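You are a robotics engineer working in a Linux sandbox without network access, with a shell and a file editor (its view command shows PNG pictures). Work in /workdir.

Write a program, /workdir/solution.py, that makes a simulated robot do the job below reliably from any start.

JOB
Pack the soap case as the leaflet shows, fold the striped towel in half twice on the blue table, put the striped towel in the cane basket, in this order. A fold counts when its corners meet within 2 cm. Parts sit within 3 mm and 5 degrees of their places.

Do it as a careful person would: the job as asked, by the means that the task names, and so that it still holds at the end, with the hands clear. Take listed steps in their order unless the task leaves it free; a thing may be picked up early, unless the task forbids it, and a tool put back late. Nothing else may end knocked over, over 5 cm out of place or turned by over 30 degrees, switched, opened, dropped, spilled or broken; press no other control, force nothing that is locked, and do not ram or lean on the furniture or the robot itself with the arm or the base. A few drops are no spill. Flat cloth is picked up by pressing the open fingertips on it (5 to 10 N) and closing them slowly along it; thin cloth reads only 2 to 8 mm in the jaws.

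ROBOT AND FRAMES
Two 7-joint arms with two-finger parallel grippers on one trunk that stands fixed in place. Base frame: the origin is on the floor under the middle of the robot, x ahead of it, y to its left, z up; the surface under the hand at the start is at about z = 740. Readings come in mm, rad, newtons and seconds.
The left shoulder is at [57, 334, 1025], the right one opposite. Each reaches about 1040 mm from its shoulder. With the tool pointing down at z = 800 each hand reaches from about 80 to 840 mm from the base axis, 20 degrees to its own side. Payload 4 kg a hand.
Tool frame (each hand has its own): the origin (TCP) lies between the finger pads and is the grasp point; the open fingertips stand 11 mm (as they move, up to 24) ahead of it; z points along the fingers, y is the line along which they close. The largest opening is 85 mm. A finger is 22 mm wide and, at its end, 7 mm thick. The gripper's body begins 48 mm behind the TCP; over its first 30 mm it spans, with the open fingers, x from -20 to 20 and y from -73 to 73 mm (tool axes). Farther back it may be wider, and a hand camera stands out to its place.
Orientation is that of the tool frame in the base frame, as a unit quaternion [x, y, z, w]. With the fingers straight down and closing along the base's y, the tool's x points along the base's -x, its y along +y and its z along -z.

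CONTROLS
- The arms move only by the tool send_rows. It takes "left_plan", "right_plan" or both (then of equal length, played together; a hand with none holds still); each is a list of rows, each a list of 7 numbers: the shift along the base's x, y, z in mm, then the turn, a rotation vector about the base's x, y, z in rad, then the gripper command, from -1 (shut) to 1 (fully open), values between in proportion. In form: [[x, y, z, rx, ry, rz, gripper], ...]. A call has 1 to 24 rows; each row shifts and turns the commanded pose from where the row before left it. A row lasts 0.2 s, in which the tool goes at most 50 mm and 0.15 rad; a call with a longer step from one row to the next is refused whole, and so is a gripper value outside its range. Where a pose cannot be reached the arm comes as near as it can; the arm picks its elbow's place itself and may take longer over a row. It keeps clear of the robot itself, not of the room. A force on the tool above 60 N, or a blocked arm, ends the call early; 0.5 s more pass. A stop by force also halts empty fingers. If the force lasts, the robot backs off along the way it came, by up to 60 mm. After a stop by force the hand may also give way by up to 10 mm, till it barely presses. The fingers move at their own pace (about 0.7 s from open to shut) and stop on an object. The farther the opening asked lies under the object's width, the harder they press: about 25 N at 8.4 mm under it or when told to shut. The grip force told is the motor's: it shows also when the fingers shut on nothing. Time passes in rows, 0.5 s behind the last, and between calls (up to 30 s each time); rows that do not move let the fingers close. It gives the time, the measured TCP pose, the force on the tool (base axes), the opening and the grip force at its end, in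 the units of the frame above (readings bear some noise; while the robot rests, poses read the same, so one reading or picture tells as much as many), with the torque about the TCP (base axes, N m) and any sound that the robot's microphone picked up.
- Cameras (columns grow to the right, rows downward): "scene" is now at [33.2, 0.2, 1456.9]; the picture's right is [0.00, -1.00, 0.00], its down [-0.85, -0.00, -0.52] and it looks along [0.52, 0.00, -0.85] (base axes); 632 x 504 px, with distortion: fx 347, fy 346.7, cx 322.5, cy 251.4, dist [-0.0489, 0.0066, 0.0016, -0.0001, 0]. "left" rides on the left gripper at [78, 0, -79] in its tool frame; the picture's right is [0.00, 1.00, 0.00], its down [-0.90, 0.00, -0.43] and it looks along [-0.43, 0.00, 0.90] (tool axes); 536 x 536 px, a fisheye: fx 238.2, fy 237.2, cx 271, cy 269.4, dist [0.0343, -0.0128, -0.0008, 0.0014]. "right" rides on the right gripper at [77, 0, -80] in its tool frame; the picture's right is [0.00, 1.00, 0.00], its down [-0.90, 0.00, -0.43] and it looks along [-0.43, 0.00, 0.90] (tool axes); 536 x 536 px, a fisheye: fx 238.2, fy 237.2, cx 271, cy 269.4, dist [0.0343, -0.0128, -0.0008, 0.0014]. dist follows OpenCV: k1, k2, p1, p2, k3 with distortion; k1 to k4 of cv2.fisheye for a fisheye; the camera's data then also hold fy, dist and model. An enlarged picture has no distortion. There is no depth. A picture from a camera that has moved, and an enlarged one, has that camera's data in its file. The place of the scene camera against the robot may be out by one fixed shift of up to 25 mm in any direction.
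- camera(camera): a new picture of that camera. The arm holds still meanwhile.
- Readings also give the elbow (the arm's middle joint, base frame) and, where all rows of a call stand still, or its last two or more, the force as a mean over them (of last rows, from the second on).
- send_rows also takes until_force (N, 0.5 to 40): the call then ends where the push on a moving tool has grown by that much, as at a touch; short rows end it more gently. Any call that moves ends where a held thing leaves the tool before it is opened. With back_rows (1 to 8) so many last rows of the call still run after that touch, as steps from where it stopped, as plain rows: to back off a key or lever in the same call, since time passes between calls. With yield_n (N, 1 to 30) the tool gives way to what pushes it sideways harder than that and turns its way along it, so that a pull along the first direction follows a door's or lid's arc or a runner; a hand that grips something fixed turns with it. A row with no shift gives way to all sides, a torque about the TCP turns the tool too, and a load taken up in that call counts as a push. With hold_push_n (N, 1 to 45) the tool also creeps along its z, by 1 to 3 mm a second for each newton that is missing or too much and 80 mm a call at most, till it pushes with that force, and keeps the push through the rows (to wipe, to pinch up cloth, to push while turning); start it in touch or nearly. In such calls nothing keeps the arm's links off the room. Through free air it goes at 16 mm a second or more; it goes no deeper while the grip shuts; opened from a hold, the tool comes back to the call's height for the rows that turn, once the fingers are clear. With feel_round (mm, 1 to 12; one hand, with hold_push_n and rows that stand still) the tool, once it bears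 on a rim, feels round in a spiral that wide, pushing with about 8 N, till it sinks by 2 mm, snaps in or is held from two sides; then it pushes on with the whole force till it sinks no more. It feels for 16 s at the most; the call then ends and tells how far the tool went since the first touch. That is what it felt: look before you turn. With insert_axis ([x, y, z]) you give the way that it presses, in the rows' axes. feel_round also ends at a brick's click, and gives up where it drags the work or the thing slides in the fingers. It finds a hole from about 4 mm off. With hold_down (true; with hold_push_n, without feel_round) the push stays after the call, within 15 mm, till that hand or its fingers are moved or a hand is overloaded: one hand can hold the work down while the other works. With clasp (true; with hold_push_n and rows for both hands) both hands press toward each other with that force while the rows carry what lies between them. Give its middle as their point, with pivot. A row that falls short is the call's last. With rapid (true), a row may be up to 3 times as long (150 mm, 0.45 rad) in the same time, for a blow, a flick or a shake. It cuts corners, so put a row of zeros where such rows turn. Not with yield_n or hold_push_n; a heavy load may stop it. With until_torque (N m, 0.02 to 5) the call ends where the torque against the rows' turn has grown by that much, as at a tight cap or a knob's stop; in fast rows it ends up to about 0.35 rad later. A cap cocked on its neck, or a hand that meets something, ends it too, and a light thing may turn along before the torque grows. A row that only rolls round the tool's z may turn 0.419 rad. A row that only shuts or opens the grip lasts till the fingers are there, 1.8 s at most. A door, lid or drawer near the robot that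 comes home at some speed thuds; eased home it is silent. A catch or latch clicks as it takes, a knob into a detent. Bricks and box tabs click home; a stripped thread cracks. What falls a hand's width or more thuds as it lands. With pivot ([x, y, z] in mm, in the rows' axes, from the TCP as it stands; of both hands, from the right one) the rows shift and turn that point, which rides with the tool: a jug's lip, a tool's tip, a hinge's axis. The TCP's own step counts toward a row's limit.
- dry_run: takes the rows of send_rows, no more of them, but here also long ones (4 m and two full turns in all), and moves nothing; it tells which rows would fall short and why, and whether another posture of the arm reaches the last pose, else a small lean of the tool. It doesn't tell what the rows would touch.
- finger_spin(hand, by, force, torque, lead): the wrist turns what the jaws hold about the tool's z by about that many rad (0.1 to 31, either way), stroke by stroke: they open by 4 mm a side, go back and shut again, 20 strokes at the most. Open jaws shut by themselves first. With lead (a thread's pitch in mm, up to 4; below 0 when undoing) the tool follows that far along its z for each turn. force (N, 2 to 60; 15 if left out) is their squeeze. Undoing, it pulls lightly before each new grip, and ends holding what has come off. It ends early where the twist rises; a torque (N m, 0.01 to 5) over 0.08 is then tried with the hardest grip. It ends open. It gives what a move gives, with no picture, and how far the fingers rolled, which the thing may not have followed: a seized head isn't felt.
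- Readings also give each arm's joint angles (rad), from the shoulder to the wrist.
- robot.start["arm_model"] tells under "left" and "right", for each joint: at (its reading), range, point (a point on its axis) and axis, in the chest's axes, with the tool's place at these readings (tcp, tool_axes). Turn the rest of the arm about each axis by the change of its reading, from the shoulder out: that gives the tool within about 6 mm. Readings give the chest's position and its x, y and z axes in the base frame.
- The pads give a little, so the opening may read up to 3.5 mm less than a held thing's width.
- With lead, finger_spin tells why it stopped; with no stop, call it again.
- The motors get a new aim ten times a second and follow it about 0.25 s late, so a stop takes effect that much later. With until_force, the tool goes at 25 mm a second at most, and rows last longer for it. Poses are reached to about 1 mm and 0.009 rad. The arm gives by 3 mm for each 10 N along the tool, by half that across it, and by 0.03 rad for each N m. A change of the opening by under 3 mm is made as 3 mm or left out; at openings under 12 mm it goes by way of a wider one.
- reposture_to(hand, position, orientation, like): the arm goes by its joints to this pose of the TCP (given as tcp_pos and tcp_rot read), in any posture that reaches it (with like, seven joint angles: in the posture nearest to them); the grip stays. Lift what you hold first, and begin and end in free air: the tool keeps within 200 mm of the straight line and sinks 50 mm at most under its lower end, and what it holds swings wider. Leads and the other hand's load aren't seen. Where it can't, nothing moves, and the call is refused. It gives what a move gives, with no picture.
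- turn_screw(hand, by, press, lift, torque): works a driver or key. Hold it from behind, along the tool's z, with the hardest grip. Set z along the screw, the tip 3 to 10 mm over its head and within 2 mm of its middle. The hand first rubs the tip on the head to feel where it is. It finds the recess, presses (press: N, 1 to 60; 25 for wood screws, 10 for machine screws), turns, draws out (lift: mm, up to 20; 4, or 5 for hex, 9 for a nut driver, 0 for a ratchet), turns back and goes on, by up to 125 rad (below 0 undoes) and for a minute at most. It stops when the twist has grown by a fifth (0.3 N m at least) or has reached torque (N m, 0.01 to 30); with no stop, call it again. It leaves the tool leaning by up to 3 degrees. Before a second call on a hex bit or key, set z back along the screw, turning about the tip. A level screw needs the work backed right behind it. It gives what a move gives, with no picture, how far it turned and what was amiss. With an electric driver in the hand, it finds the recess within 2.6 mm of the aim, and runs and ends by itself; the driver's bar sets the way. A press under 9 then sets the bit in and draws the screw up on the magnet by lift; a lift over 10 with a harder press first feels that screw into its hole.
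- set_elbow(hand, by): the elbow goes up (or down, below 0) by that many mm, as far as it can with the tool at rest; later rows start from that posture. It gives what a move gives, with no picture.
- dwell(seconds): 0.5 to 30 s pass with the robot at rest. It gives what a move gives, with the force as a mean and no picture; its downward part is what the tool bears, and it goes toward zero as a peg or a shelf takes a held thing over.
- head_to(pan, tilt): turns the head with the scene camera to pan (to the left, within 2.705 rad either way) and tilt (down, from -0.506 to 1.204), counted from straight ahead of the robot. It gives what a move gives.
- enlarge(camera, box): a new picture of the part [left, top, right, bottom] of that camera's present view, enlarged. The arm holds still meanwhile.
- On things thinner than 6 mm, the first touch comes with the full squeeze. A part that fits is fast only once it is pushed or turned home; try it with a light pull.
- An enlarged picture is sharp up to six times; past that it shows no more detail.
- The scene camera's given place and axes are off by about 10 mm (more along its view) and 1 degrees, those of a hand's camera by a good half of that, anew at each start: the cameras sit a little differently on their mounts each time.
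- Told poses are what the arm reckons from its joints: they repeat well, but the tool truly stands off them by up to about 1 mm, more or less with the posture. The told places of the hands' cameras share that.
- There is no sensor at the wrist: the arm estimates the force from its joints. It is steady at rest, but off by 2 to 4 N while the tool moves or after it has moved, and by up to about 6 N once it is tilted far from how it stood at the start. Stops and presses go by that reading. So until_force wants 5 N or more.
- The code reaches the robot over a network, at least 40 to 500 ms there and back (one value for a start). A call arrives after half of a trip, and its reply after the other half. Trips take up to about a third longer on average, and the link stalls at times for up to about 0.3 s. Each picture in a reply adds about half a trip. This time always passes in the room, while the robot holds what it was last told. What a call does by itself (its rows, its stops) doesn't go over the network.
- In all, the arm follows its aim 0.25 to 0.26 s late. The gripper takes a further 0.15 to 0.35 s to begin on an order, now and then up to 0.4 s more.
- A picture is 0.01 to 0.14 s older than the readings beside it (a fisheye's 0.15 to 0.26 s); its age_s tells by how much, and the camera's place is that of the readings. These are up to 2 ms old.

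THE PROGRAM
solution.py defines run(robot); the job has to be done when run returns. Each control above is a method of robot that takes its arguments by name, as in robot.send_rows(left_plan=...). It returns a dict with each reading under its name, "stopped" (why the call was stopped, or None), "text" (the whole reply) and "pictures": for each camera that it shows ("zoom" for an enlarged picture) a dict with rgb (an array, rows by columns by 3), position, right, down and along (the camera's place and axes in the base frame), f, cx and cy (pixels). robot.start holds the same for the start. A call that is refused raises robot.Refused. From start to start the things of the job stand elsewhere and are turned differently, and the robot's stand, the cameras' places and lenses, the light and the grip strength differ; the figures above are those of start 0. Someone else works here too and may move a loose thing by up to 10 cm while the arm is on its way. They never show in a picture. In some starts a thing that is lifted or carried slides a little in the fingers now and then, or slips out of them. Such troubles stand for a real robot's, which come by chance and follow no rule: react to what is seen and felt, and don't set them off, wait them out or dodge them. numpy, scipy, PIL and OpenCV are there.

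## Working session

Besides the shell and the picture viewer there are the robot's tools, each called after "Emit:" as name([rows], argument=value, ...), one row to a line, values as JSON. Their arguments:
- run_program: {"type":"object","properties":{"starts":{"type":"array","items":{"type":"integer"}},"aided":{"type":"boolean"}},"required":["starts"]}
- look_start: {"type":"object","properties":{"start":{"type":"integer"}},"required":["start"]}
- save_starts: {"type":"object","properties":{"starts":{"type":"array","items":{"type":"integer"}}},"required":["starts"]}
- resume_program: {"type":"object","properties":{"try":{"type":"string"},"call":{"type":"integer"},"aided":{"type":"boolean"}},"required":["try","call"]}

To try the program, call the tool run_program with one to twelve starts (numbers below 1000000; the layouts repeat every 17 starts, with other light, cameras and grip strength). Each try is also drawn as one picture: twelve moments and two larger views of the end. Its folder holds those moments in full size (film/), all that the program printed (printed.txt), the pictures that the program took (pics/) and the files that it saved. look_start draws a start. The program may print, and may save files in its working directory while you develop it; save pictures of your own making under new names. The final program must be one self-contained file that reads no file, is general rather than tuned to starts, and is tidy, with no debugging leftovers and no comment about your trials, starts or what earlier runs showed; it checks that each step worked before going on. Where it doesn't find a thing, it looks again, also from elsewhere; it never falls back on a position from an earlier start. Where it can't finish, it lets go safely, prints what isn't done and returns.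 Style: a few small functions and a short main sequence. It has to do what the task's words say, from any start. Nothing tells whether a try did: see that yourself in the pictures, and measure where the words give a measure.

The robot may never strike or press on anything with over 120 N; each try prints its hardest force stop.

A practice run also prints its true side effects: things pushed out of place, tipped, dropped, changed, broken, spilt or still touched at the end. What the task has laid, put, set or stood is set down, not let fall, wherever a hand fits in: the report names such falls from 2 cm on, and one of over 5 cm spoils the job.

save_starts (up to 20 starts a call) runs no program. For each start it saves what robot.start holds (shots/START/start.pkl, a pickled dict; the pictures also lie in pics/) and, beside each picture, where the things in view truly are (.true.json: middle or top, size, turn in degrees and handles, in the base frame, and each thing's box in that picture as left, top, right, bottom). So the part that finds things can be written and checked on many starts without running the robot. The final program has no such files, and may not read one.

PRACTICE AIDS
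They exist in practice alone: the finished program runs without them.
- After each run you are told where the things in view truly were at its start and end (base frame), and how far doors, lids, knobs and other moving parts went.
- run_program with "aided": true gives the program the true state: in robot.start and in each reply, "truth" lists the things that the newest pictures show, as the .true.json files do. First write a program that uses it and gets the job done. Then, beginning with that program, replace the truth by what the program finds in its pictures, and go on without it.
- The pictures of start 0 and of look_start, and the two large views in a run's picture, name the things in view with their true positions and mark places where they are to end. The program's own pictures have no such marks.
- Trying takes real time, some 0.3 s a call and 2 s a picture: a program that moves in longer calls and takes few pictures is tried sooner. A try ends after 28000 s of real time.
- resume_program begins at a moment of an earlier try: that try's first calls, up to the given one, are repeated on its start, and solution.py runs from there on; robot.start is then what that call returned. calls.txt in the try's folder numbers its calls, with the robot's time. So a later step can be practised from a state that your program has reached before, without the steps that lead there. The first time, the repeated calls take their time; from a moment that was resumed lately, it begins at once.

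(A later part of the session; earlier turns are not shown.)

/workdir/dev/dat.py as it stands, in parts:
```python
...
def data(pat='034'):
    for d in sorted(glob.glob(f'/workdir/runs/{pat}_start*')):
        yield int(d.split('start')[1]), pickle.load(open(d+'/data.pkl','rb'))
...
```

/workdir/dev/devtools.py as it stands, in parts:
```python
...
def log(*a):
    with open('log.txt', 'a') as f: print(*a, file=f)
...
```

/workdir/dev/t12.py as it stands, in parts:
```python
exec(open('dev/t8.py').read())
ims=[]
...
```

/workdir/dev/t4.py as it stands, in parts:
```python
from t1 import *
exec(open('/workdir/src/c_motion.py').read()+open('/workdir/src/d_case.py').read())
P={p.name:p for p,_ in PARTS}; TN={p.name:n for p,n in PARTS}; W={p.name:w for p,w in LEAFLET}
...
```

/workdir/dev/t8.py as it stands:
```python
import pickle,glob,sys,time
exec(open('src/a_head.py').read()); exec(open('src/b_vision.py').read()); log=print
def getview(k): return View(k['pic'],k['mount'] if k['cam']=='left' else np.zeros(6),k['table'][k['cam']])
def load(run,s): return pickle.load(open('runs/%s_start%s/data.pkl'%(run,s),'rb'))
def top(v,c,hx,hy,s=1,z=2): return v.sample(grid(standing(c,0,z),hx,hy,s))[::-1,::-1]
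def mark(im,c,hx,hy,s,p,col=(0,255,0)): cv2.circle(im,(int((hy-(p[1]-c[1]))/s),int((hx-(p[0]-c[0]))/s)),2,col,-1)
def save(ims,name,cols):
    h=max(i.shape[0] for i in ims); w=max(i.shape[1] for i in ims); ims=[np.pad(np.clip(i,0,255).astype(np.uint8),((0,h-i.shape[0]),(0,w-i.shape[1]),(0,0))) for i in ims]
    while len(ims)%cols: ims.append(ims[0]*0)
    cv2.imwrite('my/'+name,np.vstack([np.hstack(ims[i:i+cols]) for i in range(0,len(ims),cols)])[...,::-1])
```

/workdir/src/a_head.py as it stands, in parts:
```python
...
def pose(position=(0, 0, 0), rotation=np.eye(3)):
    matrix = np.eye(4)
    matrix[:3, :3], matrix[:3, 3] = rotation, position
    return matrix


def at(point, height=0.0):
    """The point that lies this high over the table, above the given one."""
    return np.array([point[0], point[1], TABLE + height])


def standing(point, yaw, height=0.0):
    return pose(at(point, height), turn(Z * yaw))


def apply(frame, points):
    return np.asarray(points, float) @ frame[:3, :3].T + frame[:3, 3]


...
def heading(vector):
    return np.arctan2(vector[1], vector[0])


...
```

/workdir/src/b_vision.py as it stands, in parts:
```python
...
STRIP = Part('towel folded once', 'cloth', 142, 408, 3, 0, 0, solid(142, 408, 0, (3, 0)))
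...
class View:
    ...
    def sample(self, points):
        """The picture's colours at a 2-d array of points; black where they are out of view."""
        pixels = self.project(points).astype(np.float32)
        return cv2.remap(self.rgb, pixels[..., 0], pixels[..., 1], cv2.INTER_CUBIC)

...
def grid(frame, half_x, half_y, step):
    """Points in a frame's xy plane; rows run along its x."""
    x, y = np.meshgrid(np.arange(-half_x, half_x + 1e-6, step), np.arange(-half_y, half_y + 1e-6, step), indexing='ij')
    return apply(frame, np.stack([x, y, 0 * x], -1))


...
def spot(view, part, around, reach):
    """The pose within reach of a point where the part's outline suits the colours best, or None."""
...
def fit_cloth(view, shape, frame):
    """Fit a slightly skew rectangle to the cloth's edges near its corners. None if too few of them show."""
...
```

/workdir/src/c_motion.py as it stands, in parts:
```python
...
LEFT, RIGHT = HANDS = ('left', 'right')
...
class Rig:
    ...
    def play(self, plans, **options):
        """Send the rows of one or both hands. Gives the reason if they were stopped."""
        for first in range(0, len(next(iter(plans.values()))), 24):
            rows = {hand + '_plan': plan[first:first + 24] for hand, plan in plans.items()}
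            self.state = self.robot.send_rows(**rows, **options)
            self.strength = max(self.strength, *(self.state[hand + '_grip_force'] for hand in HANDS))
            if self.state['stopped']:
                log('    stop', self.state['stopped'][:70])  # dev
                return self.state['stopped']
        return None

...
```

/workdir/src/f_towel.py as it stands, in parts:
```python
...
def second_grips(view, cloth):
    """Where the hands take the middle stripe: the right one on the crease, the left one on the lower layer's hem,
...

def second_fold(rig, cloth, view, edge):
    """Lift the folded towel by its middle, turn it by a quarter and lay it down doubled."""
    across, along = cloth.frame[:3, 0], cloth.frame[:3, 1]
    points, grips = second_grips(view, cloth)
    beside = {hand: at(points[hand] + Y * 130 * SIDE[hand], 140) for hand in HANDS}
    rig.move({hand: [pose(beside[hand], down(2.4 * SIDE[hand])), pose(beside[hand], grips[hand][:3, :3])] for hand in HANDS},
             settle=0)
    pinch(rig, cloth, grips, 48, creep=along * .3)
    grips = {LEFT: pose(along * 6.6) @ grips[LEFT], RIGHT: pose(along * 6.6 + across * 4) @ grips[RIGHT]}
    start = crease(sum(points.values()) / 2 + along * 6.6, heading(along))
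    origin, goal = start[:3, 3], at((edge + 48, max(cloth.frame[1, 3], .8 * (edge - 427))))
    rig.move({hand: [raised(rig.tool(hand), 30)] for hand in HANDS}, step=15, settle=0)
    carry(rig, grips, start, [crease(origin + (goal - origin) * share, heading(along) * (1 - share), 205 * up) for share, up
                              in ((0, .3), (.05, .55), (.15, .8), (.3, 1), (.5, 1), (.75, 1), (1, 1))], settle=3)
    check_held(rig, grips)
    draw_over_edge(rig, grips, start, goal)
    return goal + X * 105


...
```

Emit:
run_program(starts=[3060,3061,3062,3063,3064,3065,3066,3067,3068,3069,3070,3071], aided=true)

```text
start 3060: the program ran to its end; ended at 290 s after 174 calls; force stops 0; side effects: none; picture: runs/050_start3060/film.png
truly, at the start (base frame, mm): copper soap case middle [551.0, 253.0, 756.0], turned -86.0 degrees; soap strainer middle [434.0, 226.0, 761.0], turned -87.0 degrees; laurel soap middle [609.0, 495.0, 757.0], turned 88.0 degrees; rose soap middle [688.0, 474.0, 757.0], turned 161.0 degrees; pumice stone middle [716.0, 380.0, 757.0], turned -65.0 degrees; henna pot middle [366.0, 207.0, 757.0], turned 81.0 degrees; copper case lid middle [733.0, 247.0, 769.0], turned -90.0 degrees; striped towel middle [547.0, -65.0, 741.0], its own corners [[410.0, 145.0, 748.0], [401.0, -255.0, 741.0], [678.0, -271.0, 741.0], [686.0, 130.0, 741.0]], 100% lying open; blue table top [700.0, -20.0, 740.0], turned -90.0 degrees; hamam basket top [604.0, -418.0, 745.0], turned -89.0 degrees; leaflet middle [904.0, 197.0, 873.0], turned -87.0 degrees; cane basket middle [604.0, -418.0, 760.0], turned -89.0 degrees
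truly, at the end (base frame, mm): copper soap case middle [551.0, 253.0, 756.0], turned -86.0 degrees; soap strainer middle [551.0, 254.0, 765.0], turned -86.0 degrees; copper case lid middle [551.0, 253.0, 791.0], turned -86.0 degrees; striped towel middle [581.0, -404.0, 754.0], its own corners [[524.0, -336.0, 746.0], [519.0, -348.0, 752.0], [521.0, -344.0, 748.0], [523.0, -347.0, 747.0]], 23% lying open; blue table top [700.0, -20.0, 740.0], turned -90.0 degrees; hamam basket top [604.0, -418.0, 745.0], turned -89.0 degrees; cane basket middle [604.0, -418.0, 760.0], turned -89.0 degrees
The job is done.

start 3061: the program ran to its end; ended at 369 s after 188 calls; force stops 0; side effects: none; picture: runs/050_start3061/film.png
truly, at the start (base frame, mm): copper soap case middle [564.0, 273.0, 756.0], turned -94.0 degrees; soap strainer middle [435.0, 306.0, 761.0], turned -103.0 degrees; laurel soap middle [773.0, 286.0, 757.0], turned 14.0 degrees; rose soap middle [566.0, 430.0, 757.0], turned -101.0 degrees; pumice stone middle [734.0, 440.0, 757.0], turned 49.0 degrees; henna pot middle [675.0, 502.0, 757.0], turned -1.0 degrees; copper case lid middle [678.0, 273.0, 769.0], turned -85.0 degrees; striped towel middle [596.0, -67.0, 741.0], its own corners [[427.0, 121.0, 741.0], [480.0, -276.0, 741.0], [756.0, -250.0, 741.0], [703.0, 147.0, 741.0]], 100% lying open; blue table top [700.0, -20.0, 740.0], turned -90.0 degrees; hamam basket top [542.0, -417.0, 745.0], turned -85.0 degrees; cane basket middle [542.0, -417.0, 760.0], turned -85.0 degrees
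truly, at the end (base frame, mm): copper soap case middle [564.0, 273.0, 756.0], turned -94.0 degrees; soap strainer middle [563.0, 273.0, 765.0], turned -94.0 degrees; rose soap middle [565.0, 296.0, 767.0], turned -94.0 degrees; copper case lid middle [564.0, 273.0, 791.0], turned -94.0 degrees; striped towel middle [503.0, -416.0, 756.0], its own corners [[443.0, -358.0, 746.0], [463.0, -346.0, 748.0], [442.0, -362.0, 749.0], [443.0, -365.0, 747.0]], 22% lying open; blue table top [700.0, -20.0, 740.0], turned -90.0 degrees; hamam basket top [542.0, -417.0, 745.0], turned -85.0 degrees; cane basket middle [542.0, -417.0, 760.0], turned -85.0 degrees
The job is done.

start 3062: the program ran to its end; ended at 320 s after 173 calls; force stops 0; side effects: none; picture: runs/050_start3062/film.png
truly, at the start (base frame, mm): copper soap case middle [592.0, 217.0, 756.0], turned -88.0 degrees; soap strainer middle [460.0, 210.0, 761.0], turned -83.0 degrees; laurel soap middle [662.0, 382.0, 757.0], turned -109.0 degrees; rose soap middle [531.0, 424.0, 757.0], turned -54.0 degrees; pumice stone middle [444.0, 364.0, 757.0], turned 18.0 degrees; henna pot middle [701.0, 439.0, 757.0], turned 90.0 degrees; copper case lid middle [752.0, 269.0, 769.0], turned -87.0 degrees; striped towel middle [599.0, -119.0, 741.0], its own corners [[448.0, 84.0, 741.0], [464.0, -317.0, 741.0], [742.0, -316.0, 741.0], [725.0, 84.0, 741.0]], 100% lying open; blue table top [750.0, -70.0, 740.0], turned -90.0 degrees; hamam basket top [655.0, -466.0, 745.0], turned -82.0 degrees
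truly, at the end (base frame, mm): copper soap case middle [592.0, 217.0, 756.0], turned -87.0 degrees; soap strainer middle [592.0, 217.0, 765.0], turned -87.0 degrees; laurel soap middle [587.0, 277.0, 767.0], turned -87.0 degrees; rose soap middle [590.0, 239.0, 767.0], turned -87.0 degrees; pumice stone middle [592.0, 192.0, 767.0], turned 7.0 degrees; henna pot middle [596.0, 152.0, 767.0], turned 127.0 degrees; copper case lid middle [592.0, 213.0, 796.0], turned -87.0 degrees; striped towel middle [599.0, -119.0, 741.0], its own corners [[448.0, 84.0, 741.0], [464.0, -317.0, 741.0], [742.0, -316.0, 741.0], [725.0, 84.0, 741.0]], 100% lying open; hamam basket top [655.0, -466.0, 745.0], turned -82.0 degrees; cane basket middle [655.0, -466.0, 760.0], turned -82.0 degrees
Stopped: the lid is not in its place. Not done: pack the soap case, fold the towel twice, put the towel in the basket.

start 3063: the program ran to its end; ended at 308 s after 165 calls; force stops 0; side effects: none; picture: runs/050_start3063/film.png
truly, at the start (base frame, mm): copper soap case middle [598.0, 331.0, 756.0], turned -93.0 degrees; soap strainer middle [463.0, 303.0, 761.0], turned 115.0 degrees; laurel soap middle [531.0, 466.0, 757.0], turned -72.0 degrees; rose soap middle [513.0, 555.0, 757.0], turned -40.0 degrees; pumice stone middle [610.0, 552.0, 757.0], turned 90.0 degrees; henna pot middle [443.0, 484.0, 757.0], turned 111.0 degrees; copper case lid middle [746.0, 337.0, 769.0], turned -100.0 degrees; striped towel middle [653.0, -6.0, 741.0], its own corners [[502.0, 197.0, 741.0], [518.0, -204.0, 741.0], [796.0, -203.0, 741.0], [779.0, 198.0, 741.0]], 100% lying open; blue table top [750.0, 30.0, 740.0], turned -90.0 degrees; hamam basket top [573.0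, -345.0, 745.0], turned -84.0 degrees; cane basket middle [573.0, -345.0, 760.0], turned -84.0 degrees
truly, at the end (base frame, mm): copper soap case middle [598.0, 331.0, 756.0], turned -92.0 degrees; soap strainer middle [598.0, 332.0, 765.0], turned 87.0 degrees; laurel soap middle [601.0, 394.0, 767.0], turned -93.0 degrees; copper case lid middle [598.0, 327.0, 796.0], turned -92.0 degrees; striped towel middle [653.0, -6.0, 741.0], its own corners [[502.0, 197.0, 741.0], [518.0, -204.0, 741.0], [796.0, -203.0, 741.0], [779.0, 198.0, 741.0]], 100% lying open; hamam basket top [573.0, -345.0, 745.0], turned -84.0 degrees; cane basket middle [573.0, -345.0, 760.0], turned -84.0 degrees
Stopped: the lid is not in its place. Not done: pack the soap case, fold the towel twice, put the towel in the basket.

start 3064: the program ran to its end; ended at 357 s after 162 calls; force stops 0; side effects: none; picture: runs/050_start3064/film.png
truly, at the start (base frame, mm): copper soap case middle [604.0, 452.0, 756.0], turned -171.0 degrees; soap strainer middle [535.0, 155.0, 761.0], turned 7.0 degrees; laurel soap middle [531.0, 298.0, 757.0], turned -133.0 degrees; rose soap middle [756.0, 441.0, 757.0], turned 122.0 degrees; pumice stone middle [808.0, 344.0, 757.0], turned -121.0 degrees; henna pot middle [732.0, 341.0, 757.0], turned 23.0 degrees; copper case lid middle [719.0, 194.0, 769.0], turned 88.0 degrees; striped towel middle [620.0, -111.0, 741.0], its own corners [[466.0, 90.0, 741.0], [488.0, -311.0, 741.0], [765.0, -306.0, 741.0], [743.0, 95.0, 741.0]], 100% lying open; blue table top [750.0, -70.0, 740.0], turned -90.0 degrees; hamam basket top [683.0, -460.0, 745.0], turned -87.0 degrees
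truly, at the end (base frame, mm): copper soap case middle [605.0, 451.0, 756.0], turned -170.0 degrees; soap strainer middle [604.0, 450.0, 765.0], turned 10.0 degrees; laurel soap middle [665.0, 460.0, 767.0], turned 9.0 degrees; rose soap middle [626.0, 454.0, 767.0], turned -170.0 degrees; pumice stone middle [581.0, 446.0, 767.0], turned 12.0 degrees; henna pot middle [542.0, 440.0, 767.0], turned 155.0 degrees; copper case lid middle [605.0, 450.0, 791.0], turned -170.0 degrees; striped towel middle [442.0, -30.0, 749.0], its own corners [[463.0, 47.0, 743.0], [424.0, 30.0, 741.0], [451.0, 24.0, 741.0], [461.0, 34.0, 741.0]], 19% lying open; blue table top [750.0, -70.0, 740.0], turned -90.0 degrees; hamam basket top [683.0, -460.0, 745.0], turned -87.0 degrees; cane basket middle [683.0, -460.0, 760.0], turned -87.0 degrees
Trying again: the towel has slipped out.
Stopped: the towel folded once is not to be seen. Not done: fold the towel twice, put the towel in the basket.

start 3065: the program ran to its end; ended at 368 s after 197 calls; force stops 0; side effects: none; picture: runs/050_start3065/film.png
truly, at the start (base frame, mm): copper soap case middle [550.0, 194.0, 756.0], turned 87.0 degrees; soap strainer middle [416.0, 240.0, 761.0], turned -97.0 degrees; laurel soap middle [443.0, 425.0, 757.0], turned -107.0 degrees; rose soap middle [628.0, 340.0, 757.0], turned -164.0 degrees; pumice stone middle [716.0, 350.0, 757.0], turned -43.0 degrees; henna pot middle [512.0, 373.0, 757.0], turned 172.0 degrees; copper case lid middle [685.0, 169.0, 769.0], turned -70.0 degrees; striped towel middle [536.0, -146.0, 741.0], its own corners [[374.0, 48.0, 741.0], [412.0, -351.0, 741.0], [689.0, -335.0, 741.0], [649.0, 63.0, 741.0]], 100% lying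 open; blue table top [700.0, -120.0, 740.0], turned -90.0 degrees; hamam basket top [624.0, -521.0, 745.0], turned -67.0 degrees
truly, at the end (base frame, mm): copper soap case middle [550.0, 194.0, 756.0], turned 87.0 degrees; soap strainer middle [550.0, 194.0, 765.0], turned -93.0 degrees; rose soap middle [551.0, 216.0, 767.0], turned -93.0 degrees; henna pot middle [547.0, 130.0, 767.0], turned 156.0 degrees; copper case lid middle [550.0, 194.0, 791.0], turned -93.0 degrees; striped towel middle [615.0, -523.0, 756.0], its own corners [[530.0, -499.0, 747.0], [530.0, -512.0, 753.0], [528.0, -505.0, 752.0], [532.0, -509.0, 750.0]], 21% lying open; blue table top [700.0, -120.0, 740.0], turned -90.0 degrees; hamam basket top [624.0, -521.0, 745.0], turned -67.0 degrees; cane basket middle [624.0, -521.0, 760.0], turned -67.0 degrees
Trying again: the laurel soap is not in the jaws.
The job is done.

start 3066: the program ran to its end; ended at 597 s after 323 calls; force stops 0; side effects: none; picture: runs/050_start3066/film.png
truly, at the start (base frame, mm): copper soap case middle [564.0, 241.0, 756.0], turned -85.0 degrees; soap strainer middle [410.0, 264.0, 761.0], turned -81.0 degrees; laurel soap middle [720.0, 509.0, 757.0], turned 87.0 degrees; rose soap middle [678.0, 423.0, 757.0], turned 146.0 degrees; pumice stone middle [522.0, 394.0, 757.0], turned 14.0 degrees; henna pot middle [439.0, 457.0, 757.0], turned 161.0 degrees; copper case lid middle [727.0, 264.0, 769.0], turned -77.0 degrees; striped towel middle [563.0, -69.0, 741.0], its own corners [[407.0, 130.0, 741.0], [433.0, -270.0, 741.0], [710.0, -263.0, 741.0], [685.0, 137.0, 741.0]], 100% lying open; blue table top [700.0, -20.0, 740.0], turned -90.0 degrees; hamam basket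 top [618.0, -430.0, 745.0], turned -64.0 degrees; cane basket middle [618.0, -430.0, 760.0], turned -64.0 degrees
truly, at the end (base frame, mm): copper soap case middle [564.0, 243.0, 756.0], turned -85.0 degrees; soap strainer middle [565.0, 243.0, 765.0], turned -85.0 degrees; laurel soap middle [560.0, 305.0, 767.0], turned 94.0 degrees; rose soap middle [563.0, 265.0, 767.0], turned 94.0 degrees; pumice stone middle [567.0, 218.0, 767.0], turned 5.0 degrees; copper case lid middle [727.0, 264.0, 769.0], turned -77.0 degrees; striped towel middle [563.0, -69.0, 741.0], its own corners [[407.0, 130.0, 741.0], [433.0, -270.0, 741.0], [710.0, -263.0, 741.0], [685.0, 137.0, 741.0]], 100% lying open; hamam basket top [618.0, -430.0, 745.0], turned -64.0 degrees; cane basket middle [618.0, -430.0, 760.0], turned -64.0 degrees
Trying again: the henna pot could not be measured.
Trying again: the henna pot could not be measured.
Trying again: the henna pot could not be measured.
Trying again: the henna pot could not be measured.
Trying again: the henna pot could not be measured.
Trying again: the henna pot could not be measured.
Stopped: the henna pot is not in its place. Not done: pack the soap case, fold the towel twice, put the towel in the basket.

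start 3067: the program ran to its end; ended at 348 s after 211 calls; force stops 0; side effects: none; picture: runs/050_start3067/film.png
truly, at the start (base frame, mm): copper soap case middle [597.0, 359.0, 756.0], turned -86.0 degrees; soap strainer middle [480.0, 360.0, 761.0], turned -109.0 degrees; laurel soap middle [562.0, 544.0, 757.0], turned 179.0 degrees; rose soap middle [734.0, 557.0, 757.0], turned 60.0 degrees; pumice stone middle [446.0, 528.0, 757.0], turned 8.0 degrees; henna pot middle [625.0, 553.0, 757.0], turned -151.0 degrees; copper case lid middle [732.0, 356.0, 769.0], turned -109.0 degrees; striped towel middle [600.0, 1.0, 741.0], its own corners [[441.0, 198.0, 741.0], [473.0, -202.0, 741.0], [750.0, -191.0, 741.0], [718.0, 209.0, 741.0]], 100% lying open; blue table top [750.0, 30.0, 740.0], turned -90.0 degrees; hamam basket top [680.0, -337.0, 745.0], turned -94.0 degrees
truly, at the end (base frame, mm): copper soap case middle [598.0, 360.0, 756.0], turned -85.0 degrees; soap strainer middle [598.0, 360.0, 765.0], turned -85.0 degrees; laurel soap middle [593.0, 421.0, 767.0], turned 95.0 degrees; rose soap middle [598.0, 382.0, 767.0], turned 95.0 degrees; pumice stone middle [601.0, 336.0, 767.0], turned 0.0 degrees; henna pot middle [604.0, 297.0, 767.0], turned -160.0 degrees; copper case lid middle [598.0, 356.0, 796.0], turned -85.0 degrees; striped towel middle [672.0, -329.0, 756.0], its own corners [[602.0, -269.0, 747.0], [596.0, -288.0, 751.0], [597.0, -282.0, 750.0], [601.0, -281.0, 749.0]], 22% lying open; blue table top [750.0, 30.0, 740.0], turned -90.0 degrees; hamam basket top [680.0, -337.0, 745.0], turned -94.0 degrees; cane basket middle [680.0, -337.0, 760.0], turned -94.0 degrees
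The job is done.

start 3068: the program ran to its end; ended at 420 s after 222 calls; force stops 0; side effects: none; picture: runs/050_start3068/film.png
truly, at the start (base frame, mm): copper soap case middle [539.0, 154.0, 756.0], turned -87.0 degrees; soap strainer middle [435.0, 165.0, 761.0], turned -97.0 degrees; laurel soap middle [749.0, 412.0, 757.0], turned -21.0 degrees; rose soap middle [605.0, 386.0, 757.0], turned 101.0 degrees; pumice stone middle [540.0, 321.0, 757.0], turned -22.0 degrees; henna pot middle [666.0, 334.0, 757.0], turned 7.0 degrees; copper case lid middle [674.0, 178.0, 769.0], turned -83.0 degrees; striped towel middle [560.0, -150.0, 741.0], its own corners [[393.0, 40.0, 741.0], [441.0, -358.0, 741.0], [718.0, -335.0, 741.0], [669.0, 62.0, 741.0]], 100% lying open; blue table top [700.0, -120.0, 740.0], turned -90.0 degrees; hamam basket top [580.0, -533.0, 745.0], turned -73.0 degrees; cane basket middle [580.0, -533.0, 760.0], turned -73.0 degrees
truly, at the end (base frame, mm): copper soap case middle [539.0, 154.0, 756.0], turned -87.0 degrees; soap strainer middle [539.0, 154.0, 765.0], turned -87.0 degrees; pumice stone middle [540.0, 130.0, 767.0], turned -32.0 degrees; copper case lid middle [539.0, 154.0, 791.0], turned -87.0 degrees; striped towel middle [560.0, -523.0, 754.0], its own corners [[480.0, -492.0, 746.0], [474.0, -497.0, 750.0], [475.0, -493.0, 749.0], [480.0, -499.0, 748.0]], 23% lying open; blue table top [700.0, -120.0, 740.0], turned -90.0 degrees; hamam basket top [580.0, -533.0, 745.0], turned -73.0 degrees; cane basket middle [580.0, -533.0, 760.0], turned -73.0 degrees
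Trying again: the lid does not go in.
The job is done.

start 3069: the program ran to its end; ended at 378 s after 232 calls; force stops 0; side effects: none; picture: runs/050_start3069/film.png
truly, at the start (base frame, mm): copper soap case middle [604.0, 203.0, 756.0], turned -99.0 degrees; soap strainer middle [486.0, 213.0, 761.0], turned -100.0 degrees; laurel soap middle [537.0, 351.0, 757.0], turned -83.0 degrees; rose soap middle [580.0, 443.0, 757.0], turned 174.0 degrees; pumice stone middle [673.0, 423.0, 757.0], turned 94.0 degrees; henna pot middle [474.0, 421.0, 757.0], turned -168.0 degrees; copper case lid middle [751.0, 197.0, 769.0], turned -70.0 degrees; striped towel middle [649.0, -118.0, 741.0], its own corners [[498.0, 85.0, 741.0], [514.0, -316.0, 741.0], [791.0, -316.0, 741.0], [775.0, 85.0, 741.0]], 100% lying open; blue table top [750.0, -70.0, 740.0], turned -90.0 degrees; hamam basket top [635.0, -458.0, 745.0], turned -76.0 degrees
truly, at the end (base frame, mm): copper soap case middle [604.0, 205.0, 756.0], turned -99.0 degrees; soap strainer middle [605.0, 205.0, 765.0], turned -99.0 degrees; laurel soap middle [614.0, 266.0, 767.0], turned -99.0 degrees; copper case lid middle [604.0, 205.0, 791.0], turned -99.0 degrees; striped towel middle [622.0, -439.0, 757.0], its own corners [[546.0, -392.0, 748.0], [542.0, -400.0, 757.0], [541.0, -391.0, 756.0], [544.0, -402.0, 754.0]], 21% lying open; blue table top [750.0, -70.0, 740.0], turned -90.0 degrees; hamam basket top [635.0, -458.0, 745.0], turned -76.0 degrees; cane basket middle [635.0, -458.0, 760.0], turned -76.0 degrees
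Trying again: the henna pot is not in the jaws.
The job is done.

start 3070: the program ran to its end; ended at 369 s after 192 calls; force stops 0; side effects: none; picture: runs/050_start3070/film.png
truly, at the start (base frame, mm): copper soap case middle [564.0, 225.0, 756.0], turned -99.0 degrees; soap strainer middle [462.0, 183.0, 761.0], turned -91.0 degrees; laurel soap middle [552.0, 416.0, 757.0], turned 91.0 degrees; rose soap middle [751.0, 452.0, 757.0], turned -118.0 degrees; pumice stone middle [632.0, 416.0, 757.0], turned -155.0 degrees; henna pot middle [432.0, 358.0, 757.0], turned 63.0 degrees; copper case lid middle [709.0, 248.0, 769.0], turned -86.0 degrees; striped towel middle [599.0, -112.0, 741.0], its own corners [[462.0, 100.0, 741.0], [453.0, -301.0, 741.0], [729.0, -318.0, 741.0], [739.0, 83.0, 741.0]], 100% lying open; blue table top [700.0, -70.0, 740.0], turned -90.0 degrees; hamam basket top [562.0, -477.0, 745.0], turned -104.0 degrees; cane basket middle [562.0, -477.0, 760.0], turned -104.0 degrees
truly, at the end (base frame, mm): copper soap case middle [565.0, 225.0, 756.0], turned -99.0 degrees; soap strainer middle [565.0, 225.0, 765.0], turned -98.0 degrees; laurel soap middle [574.0, 285.0, 767.0], turned 81.0 degrees; pumice stone middle [560.0, 201.0, 767.0], turned -176.0 degrees; henna pot middle [555.0, 161.0, 767.0], turned 41.0 degrees; copper case lid middle [565.0, 224.0, 791.0], turned -99.0 degrees; striped towel middle [580.0, -468.0, 765.0], its own corners [[570.0, -500.0, 746.0], [529.0, -381.0, 746.0], [505.0, -391.0, 746.0], [499.0, -417.0, 746.0]], 21% lying open; blue table top [700.0, -70.0, 740.0], turned -90.0 degrees; hamam basket top [562.0, -477.0, 745.0], turned -104.0 degrees; cane basket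 middle [562.0, -477.0, 760.0], turned -104.0 degrees
Trying again: the rose soap is not in the jaws.
The job is done.

start 3071: the program ran to its end; ended at 333 s after 185 calls; force stops 0; side effects: none; picture: runs/050_start3071/film.png
truly, at the start (base frame, mm): copper soap case middle [589.0, 248.0, 756.0], turned -75.0 degrees; soap strainer middle [430.0, 254.0, 761.0], turned -122.0 degrees; laurel soap middle [397.0, 443.0, 757.0], turned -2.0 degrees; rose soap middle [580.0, 443.0, 757.0], turned -36.0 degrees; pumice stone middle [677.0, 500.0, 757.0], turned -173.0 degrees; henna pot middle [515.0, 385.0, 757.0], turned -86.0 degrees; copper case lid middle [729.0, 296.0, 769.0], turned 95.0 degrees; striped towel middle [579.0, -69.0, 741.0], its own corners [[418.0, 126.0, 741.0], [455.0, -274.0, 741.0], [731.0, -258.0, 741.0], [693.0, 140.0, 741.0]], 100% lying open; blue table top [700.0, -20.0, 740.0], turned -90.0 degrees; hamam basket top [615.0, -440.0, 745.0], turned -117.0 degrees
truly, at the end (base frame, mm): copper soap case middle [590.0, 248.0, 756.0], turned -75.0 degrees; soap strainer middle [591.0, 247.0, 765.0], turned -75.0 degrees; henna pot middle [607.0, 186.0, 767.0], turned -86.0 degrees; copper case lid middle [590.0, 247.0, 791.0], turned 105.0 degrees; striped towel middle [624.0, -426.0, 753.0], its own corners [[608.0, -338.0, 746.0], [600.0, -339.0, 750.0], [602.0, -338.0, 749.0], [598.0, -342.0, 746.0]], 23% lying open; blue table top [700.0, -20.0, 740.0], turned -90.0 degrees; hamam basket top [622.0, -444.0, 745.0], turned -119.0 degrees; cane basket middle [622.0, -444.0, 760.0], turned -119.0 degrees
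The job is done.
```

```bash
cd /workdir; for s in 3062 3063 3067 3068; do echo == $s; sed -n '/pick lid/,$p' runs/050_start$s/log.txt | grep -v "pinch\|fold\|hang\|END\|inside\|seen" | cut -c1-170 | head -22; done
```

```text
== 3062
201 pick lid  true[ 0.1 -0.9]
   grip 79.2 20.3 [-0.   0.6  0. ]
   case under lid [-0.2  0.7] 0.84
   in hand [-0.4  0.   0. ] [ 0.  0. -0.] 0.43 true [-0.3 -0.6  0.5] tilt 0
   down (0, 0) missing 4.8 [ 0.4 -0.2] [-0.3, -0.6, -2.4] []
   press 4.9 []
   => lid [-1.9  0.5  4.1] 1.5 true [ 2.  -0.1] foot 762 yaw 0 tilt 3
   grip 79.7 21.1 [0.2 0.9 0.5]
   => lid [0.7 0.4 3.4] 1.16 true [ 5.  -0.2] foot 762 yaw 1 tilt 3
   grip 79.7 20.8 [-0.2 -0.5  0.1]
   => lid [0.8 0.  3.3] 1.13 true [ 5.  -0.2] foot 762 yaw 1 tilt 3
   grip 79.7 21.1 [-0.1 -0.4  0.6]
   => lid [-0.1 -0.2  3.5] 1.18 true [ 4.  -0.1] foot 762 yaw 0 tilt 3
   grip 79.7 21.0 [-0.2 -0.3  0.4]
   => lid [-0.1 -0.3  3.7] 1.23 true [ 4.  -0.1] foot 762 yaw 0 tilt 3
   grip 79.7 20.7 [-0.2 -0.   1.3]
   => lid [-0.1  0.1  4. ] 1.33 true [ 4.  -0.1] foot 762 yaw 0 tilt 3
STOPPED the lid is not in its place
== 3063
185 pick lid  true[-0.6 -0.2]
   grip 79.2 25.8 [-0.3 -0.3  0.5]
   case under lid [0.4 0.2] 1.0
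   in hand [0.2 0.  0. ] [ 0. -0. -0.] 0.67 true [-0.4  0.1 -0.1] tilt 0
   down (0, 0) missing 9.5 [ 0.6 -0.1] [-0.7, 0.0, -2.8] []
   down (1, 0) missing 4.9 [ 0.2 -0.5] [-0.6, -0.5, -2.6] []
   press 5.1 []
   => lid [-0.9  0.2  4.3] 1.46 true [2.  0.1] foot 762 yaw 0 tilt 3
   grip 79.5 25.8 [ 0.  -0.6  0.7]
   => lid [0.4 0.1 4.1] 1.36 true [4.  0.2] foot 762 yaw 1 tilt 3
   grip 79.2 25.6 [0.7 0.8 0.4]
   => lid [ 0.  -0.   4.4] 1.47 true [ 3.  -0.9] foot 762 yaw 1 tilt 3
   grip 79.2 25.5 [0.5 0.1 1. ]
   => lid [0.4 0.2 4.4] 1.47 true [ 4.  -0.8] foot 762 yaw 1 tilt 3
   grip 79.5 25.9 [-0.1  0.4  0.7]
   => lid [0.3 0.3 4.4] 1.48 true [4.  0.2] foot 762 yaw 0 tilt 3
   grip 79.2 25.6 [ 0.4  1.1 -0.3]
   => lid [1.  0.4 3.8] 1.31 true [4.  0.2] foot 762 yaw 0 tilt 3
STOPPED the lid is not in its place
== 3067
152 pick lid  true[ 0.1 -0.2]
   grip 79.2 27.8 [ 0.4 -0.   1.4]
   case under lid [0.3 1.2] 0.94
   in hand [-0.5  0.  -0. ] [-0.  0. -0.] 0.87 true [-0.5  0.2  0.2] tilt 1
   down (0, 0) missing 10.0 [ 0.4 -0.4] [-0.4, 0.2, 1.0] []
   down (1, 0) missing 4.8 [-0.   0.4] [-0.6, 0.1, 0.4] []
   press 4.8 []
   => lid [-0.1  1.3  1.3] 0.61 true [ 3.  -0.2] foot 762 yaw 0 tilt 3
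   grip 79.5 27.7 [-0.2  0.6  1.1]
   => lid [-0.4  1.   2.1] 0.79 true [ 3.  -0.2] foot 762 yaw 0 tilt 3
   grip 79.5 27.5 [-0.5  0.5 -0.1]
   => lid [-0.2  0.7  1.9] 0.68 true [ 3.  -0.2] foot 762 yaw 0 tilt 3
   grip 79.5 27.2 [-0.3  0.7  0.5]
   => lid [0.1 0.7 1.3] 0.49 true [ 4.  -0.3] foot 762 yaw 0 tilt 3
== 3068
176 pick lid  true[ 1.1 -1.1]
   grip 79.2 37.0 [ 0.3  0.  -0.8]
   case under lid [0.  0.1] 1.0
   in hand [-0.1 -0.   0. ] [-0. -0.  0.] 0.83 true [-0.5  0.4  0.4] tilt 0
   down (0, 0) missing 5.4 [0.2 0.5] [0.6, -1.4, -2.4] []
   down (1, 0) missing 5.3 [ 0.4 -0.7] [0.7, 1.6, -2.9] []
   down (-1, 0) missing 5.5 [0.4 0.2] [-1.0, -2.6, -3.0] []
   down (0, 1) missing 5.4 [-0.2  0.2] [0.3, -0.8, -2.2] []
   down (0, -1) missing 5.2 [0.  0.1] [1.9, -0.5, -4.9] []
   down (1, 1) missing 5.7 [ 0.  -0.1] [0.8, -0.3, -2.7] []
   down (-1, -1) missing 5.5 [ 0.1 -0.3] [0.5, 0.7, -2.6] []
   down (1, -1) missing 5.4 [0.2 0.3] [2.0, -0.1, -2.8] []
   down (-1, 1) missing 6.0 [-0.5 -0.5] [0.4, 0.9, -1.6] []
TROUBLE the lid does not go in
230 case soap case  true[-0.1 -0.5] moved[-0.   0.2] -0.24
   => lid None False true [-36.6 179.9] foot 740 yaw 2 tilt 0
235 pick lid  true[ 0.6 -0.9]
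   grip 79.2 36.5 [-0.2 -0.2 -0.4]
   case under lid [ 0.3 -0.2] 1.0
   in hand [-0.2  0.   0. ] [-0.  0.  0.] 0.98 true [-0.9 -0.2 -0. ] tilt 0
   down (0, 0) missing 10.2 [ 0.2 -0.2] [2.6, -0.2, -3.6] []
   down (1, 0) missing 9.8 [0.3 0.4] [-0.3, -0.9, -4.3] []
```

```bash
cd /workdir; for s in 3060 3061 3064 3065 3067 3068 3069 3070 3071; do echo == $s; grep "pinch\|fold\|hang\|END\|seen\|WHY\|unmoved" runs/050_start$s/log.txt | cut -c1-150; done
```

```text
== 3060
    stop stopped in row 4 (left hand): the force on the tool changed by as much
    stop stopped in row 5 (left hand): the force on the tool changed by as much
    stop stopped in row 4 (left hand): the force on the tool changed by as much
    stop stopped in row 3 (left hand): the force on the tool changed by as much
    stop stopped in row 4 (left hand): the force on the tool changed by as much
    stop stopped in row 4 (left hand): the force on the tool changed by as much
   pinch (2.3, 44.9) (2.3, 44.4)
  201 fold1 NL(1,208,0) NR(-1,-194,1) FR(1,-207,0) FL(-1,194,0) top 16 S 415
   pinch (2.3, 17.9) (3.2, 45.2)
  235 fold2 NL(0,8,0) NR(0,-7,4) FR(0,2,3) FL(0,-2,2) top 24 S 16
   pinch (13.6, 40.7)
  266 hang3 NL(1,11,152) NR(-2,-9,163) FR(1,-1,163) FL(0,-1,158) top 206 S 23
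  280 END NL(2,8,5) NR(-3,-4,11) FR(-1,0,7) FL(1,-3,6) top 35 S 14
== 3061
    stop stopped in row 4 (left hand): the force on the tool changed by as much
    stop stopped in row 4 (left hand): the force on the tool changed by as much
    stop stopped in row 5 (left hand): the force on the tool changed by as much
    stop stopped in row 4 (left hand): the force on the tool changed by as much
    stop stopped in row 4 (left hand): the force on the tool changed by as much
    stop stopped in row 4 (left hand): the force on the tool changed by as much
    stop stopped in row 5 (left hand): the force on the tool changed by as much
   pinch (3.2, 1.9) (2.4, 20.1)
  264 fold1 NL(1,208,1) NR(-3,-195,1) FR(2,-207,0) FL(0,193,0) top 16 S 415
   pinch (2.0, 20.4) (3.6, 20.1)
  305 fold2 NL(-5,2,0) NR(9,8,3) FR(-2,-2,3) FL(-3,-6,2) top 32 S 18
   pinch (11.2, 19.3)
  342 hang3 NL(-1,2,163) NR(4,7,182) FR(-2,-2,165) FL(-2,-6,164) top 213 S 23
  358 END NL(-5,0,5) NR(16,10,7) FR(-6,-4,8) FL(-5,-7,6) top 45 S 28
== 3064
    stop stopped in row 4 (left hand): the force on the tool changed by as much
    stop stopped in row 4 (left hand): the force on the tool changed by as much
    stop stopped in row 5 (left hand): the force on the tool changed by as much
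    stop stopped in row 10 (left hand): the force on the tool changed by as muc
    stop stopped in row 4 (left hand): the force on the tool changed by as much
    stop stopped in row 4 (left hand): the force on the tool changed by as much
    stop stopped in row 6 (left hand): the force on the tool changed by as much
   pinch (2.4, 39.2) (2.4, 39.7)
  274 fold1 NL(0,207,1) NR(-4,-195,1) FR(1,-205,0) FL(3,193,0) top 16 S 413
   pinch (1.9, 39.8) (4.3, 6.4)
STOPPED the towel folded once is not to be seen
== 3065
    stop stopped in row 3 (left hand): the force on the tool changed by as much
    stop stopped in row 5 (left hand): the force on the tool changed by as much
    stop stopped in row 4 (left hand): the force on the tool changed by as much
    stop stopped in row 4 (left hand): the force on the tool changed by as much
    stop stopped in row 4 (left hand): the force on the tool changed by as much
    stop stopped in row 6 (left hand): the force on the tool changed by as much
   pinch (2.4, 29.7) (2.4, 30.2)
  256 fold1 NL(0,208,1) NR(-3,-195,1) FR(0,-206,0) FL(3,193,0) top 15 S 414
   pinch (2.4, 7.2) (4.4, 5.7)
  299 fold2 NL(1,7,0) NR(0,-6,5) FR(-2,0,3) FL(2,-1,2) top 22 S 14
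   pinch (8.8, 23.1)
  338 hang3 NL(2,6,163) NR(-3,-6,165) FR(-1,2,164) FL(1,-2,163) top 207 S 13
  356 END NL(3,7,6) NR(-2,-5,12) FR(-1,2,11) FL(1,-3,9) top 45 S 14
== 3067
    stop stopped in row 4 (left hand): the force on the tool changed by as much
    stop stopped in row 5 (left hand): the force on the tool changed by as much
    stop stopped in row 4 (left hand): the force on the tool changed by as much
    stop stopped in row 4 (left hand): the force on the tool changed by as much
    stop stopped in row 5 (left hand): the force on the tool changed by as much
    stop stopped in row 5 (left hand): the force on the tool changed by as much
    stop stopped in row 5 (left hand): the force on the tool changed by as much
    stop stopped in row 6 (left hand): the force on the tool changed by as much
    stop stopped in row 4 (left hand): the force on the tool changed by as much
    stop stopped in row 5 (left hand): the force on the tool changed by as much
   pinch (2.3, 27.6) (2.3, 28.0)
  250 fold1 NL(1,207,1) NR(-3,-194,1) FR(2,-207,0) FL(0,194,0) top 15 S 415
   pinch (2.9, 4.0) (3.2, 27.3)
  290 fold2 NL(1,11,0) NR(0,-6,5) FR(-2,-3,3) FL(1,-2,2) top 22 S 18
   pinch (8.7, 27.6)
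  325 hang3 NL(5,11,158) NR(-3,-8,162) FR(-2,-2,161) FL(1,-2,159) top 205 S 21
  339 END NL(3,11,6) NR(-3,-8,10) FR(-2,-2,9) FL(2,-1,8) top 41 S 20
== 3068
    stop stopped in row 4 (left hand): the force on the tool changed by as much
    stop stopped in row 3 (left hand): the force on the tool changed by as much
    stop stopped in row 9 (left hand): the force on the tool changed by as much
    stop stopped in row 4 (left hand): the force on the tool changed by as much
    stop stopped in row 9 (left hand): the force on the tool changed by as much
    stop stopped in row 4 (left hand): the force on the tool changed by as much
    stop stopped in row 4 (left hand): the force on the tool changed by as much
    stop stopped in row 5 (left hand): the force on the tool changed by as much
    stop stopped in row 5 (left hand): the force on the tool changed by as much
    stop stopped in row 5 (left hand): the force on the tool changed by as much
    stop stopped in row 5 (left hand): the force on the tool changed by as much
    stop stopped in row 5 (left hand): the force on the tool changed by as much
    stop stopped in row 6 (left hand): the force on the tool changed by as much
    stop stopped in row 5 (left hand): the force on the tool changed by as much
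    stop stopped in row 5 (left hand): the force on the tool changed by as much
    stop stopped in row 4 (left hand): the force on the tool changed by as much
    stop stopped in row 5 (left hand): the force on the tool changed by as much
    stop stopped in row 4 (left hand): the force on the tool changed by as much
    stop stopped in row 4 (left hand): the force on the tool changed by as much
    stop stopped in row 6 (left hand): the force on the tool changed by as much
    stop stopped in row 6 (left hand): the force on the tool changed by as much
   pinch (2.4, 36.8) (2.4, 36.1)
  306 fold1 NL(1,208,1) NR(-3,-194,1) FR(1,-207,0) FL(1,194,0) top 15 S 415
   pinch (2.9, 5.0) (4.0, 7.6)
  350 fold2 NL(1,6,0) NR(0,-6,5) FR(-2,1,3) FL(1,-1,1) top 23 S 13
   pinch (13.6, 35.3)
  390 hang3 NL(3,4,159) NR(-3,-4,163) FR(-1,3,163) FL(1,-2,161) top 201 S 11
  408 END NL(4,2,5) NR(-4,-1,9) FR(-1,3,8) FL(1,-4,7) top 34 S 9
== 3069
    stop stopped in row 4 (left hand): the force on the tool changed by as much
    stop stopped in row 5 (left hand): the force on the tool changed by as much
    stop stopped in row 4 (left hand): the force on the tool changed by as much
    stop stopped in row 4 (left hand): the force on the tool changed by as much
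    stop stopped in row 4 (left hand): the force on the tool changed by as much
    stop stopped in row 6 (left hand): the force on the tool changed by as much
   pinch (2.6, 31.9) (2.6, 31.1)
  279 fold1 NL(0,207,1) NR(-5,-194,1) FR(0,-205,0) FL(5,192,0) top 16 S 412
   pinch (1.9, 31.8) (3.8, 9.6)
  320 fold2 NL(-2,4,0) NR(1,-2,5) FR(1,4,3) FL(-1,-6,2) top 22 S 11
   pinch (8.3, 31.9)
  352 hang3 NL(4,4,155) NR(-2,-4,163) FR(-2,5,161) FL(1,-5,158) top 205 S 13
  368 END NL(4,4,7) NR(-2,-3,16) FR(-1,6,15) FL(0,-6,13) top 38 S 13
== 3070
    stop stopped in row 4 (left hand): the force on the tool changed by as much
    stop stopped in row 4 (left hand): the force on the tool changed by as much
    stop stopped in row 4 (left hand): the force on the tool changed by as much
    stop stopped in row 4 (left hand): the force on the tool changed by as much
    stop stopped in row 3 (left hand): the force on the tool changed by as much
    stop stopped in row 5 (left hand): the force on the tool changed by as much
   pinch (2.3, 28.1) (2.3, 27.0)
  260 fold1 NL(1,208,1) NR(-3,-195,1) FR(2,-207,0) FL(0,194,0) top 15 S 415
   pinch (2.0, 28.4) (4.4, 5.7)
  303 fold2 NL(-10,-11,0) NR(14,14,3) FR(-1,5,3) FL(-4,-8,2) top 30 S 35
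   pinch (14.4, 25.5)
  340 hang3 NL(-82,-56,4) NR(28,27,180) FR(30,22,165) FL(26,7,158) top 207 S 224
  358 END NL(59,-67,5) NR(-5,41,5) FR(-27,26,5) FL(-27,0,5) top 55 S 127
== 3071
    stop stopped in row 4 (left hand): the force on the tool changed by as much
    stop stopped in row 4 (left hand): the force on the tool changed by as much
    stop stopped in row 4 (left hand): the force on the tool changed by as much
    stop stopped in row 4 (left hand): the force on the tool changed by as much
    stop stopped in row 5 (left hand): the force on the tool changed by as much
    stop stopped in row 6 (left hand): the force on the tool changed by as much
   pinch (2.3, 34.1) (2.3, 33.5)
  230 fold1 NL(0,207,1) NR(-3,-194,1) FR(2,-207,0) FL(1,193,0) top 15 S 415
   pinch (2.3, 7.7) (4.0, 11.9)
  272 fold2 NL(1,5,0) NR(-1,-3,5) FR(-1,1,3) FL(2,-3,2) top 21 S 10
   pinch (8.5, 22.1)
  307 hang3 NL(2,5,161) NR(-3,-3,165) FR(-1,1,165) FL(1,-3,162) top 209 S 10
  323 END NL(5,4,5) NR(-2,-1,9) FR(-1,1,8) FL(-2,-4,5) top 39 S 11
```

```bash
cd /workdir; sed -i "s/                log('    stop', self.state\['stopped'\]\[:70\])  # dev/                'changed by as much' in self.state['stopped'] or log('    stop', self.state['stopped'][:70])  # dev/" src/c_motion.py; ls dev; cat > dev/t13.py <<'E'
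import sys
exec(open('dev/t8.py').read())
for f in ('c_motion','e_cloth','f_towel'): exec(open('src/%s.py'%f).read())
ims=[]
for d in sorted(sum([glob.glob('runs/%s_start*'%r) for r in sys.argv[1:]],[])):
    K=pickle.load(open(d+'/data.pkl','rb')); L=open(d+'/log.txt').read()
    for i,k in enumerate(K):
        if 'second_fold' in k['tag'] and 'pinch' in k['tag']: break
    else: continue
    v=getview(K[i-1]); f=spot(v,STRIP,at(v.frame[:3,3]),220); c=fit_cloth(v,STRIP,f); P,G=second_grips(v,c)
    F=standing(P[LEFT],heading(c.frame[:,0]),2)@pose(X*20); s=.35
    im=np.clip(v.sample(grid(F,24,45,s))[::-1,::-1]*1.2,0,255).astype(np.uint8).copy()
    for side in (1,-1):
        q=apply(np.linalg.inv(F)@G[LEFT],[(x,side*y,24) for x,y in ((-11,24),(11,24),(11,31),(-11,31))])
        cv2.polylines(im,[np.int32(np.c_[(45-q[:,1])/s,(24-q[:,0])/s])],True,(0,255,0))
    m=re.search(r'fold2.* S (\d+)',L); cv2.putText(im,d[-4:]+' '+(m.group(1) if m else '-'),(5,130),0,.5,(255,255,0),1)
    ims.append(im)
save(ims,'a1.png',4)
E
python3 dev/t13.py 050
```

```text
base.py
build.sh
crop.py
d1.py
dat.py
devtools.py
e1.py
e2.py
e3.py
e4.py
f_towel_049.py
final.sh
fitleaf.py
kin.py
leaf.py
logs.sh
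m1.py
m2.py
m3.py
m4.py
mont.py
rect.py
t1.py
t10.py
t11.py
t12.py
t13.py
t14.py
t15.py
t16.py
t17.py
t2.py
t3.py
t4.py
t5.py
t6.py
t7.py
t8.py
t9.py
tw.py
tw2.py
tw_mirror.py
util.py
```

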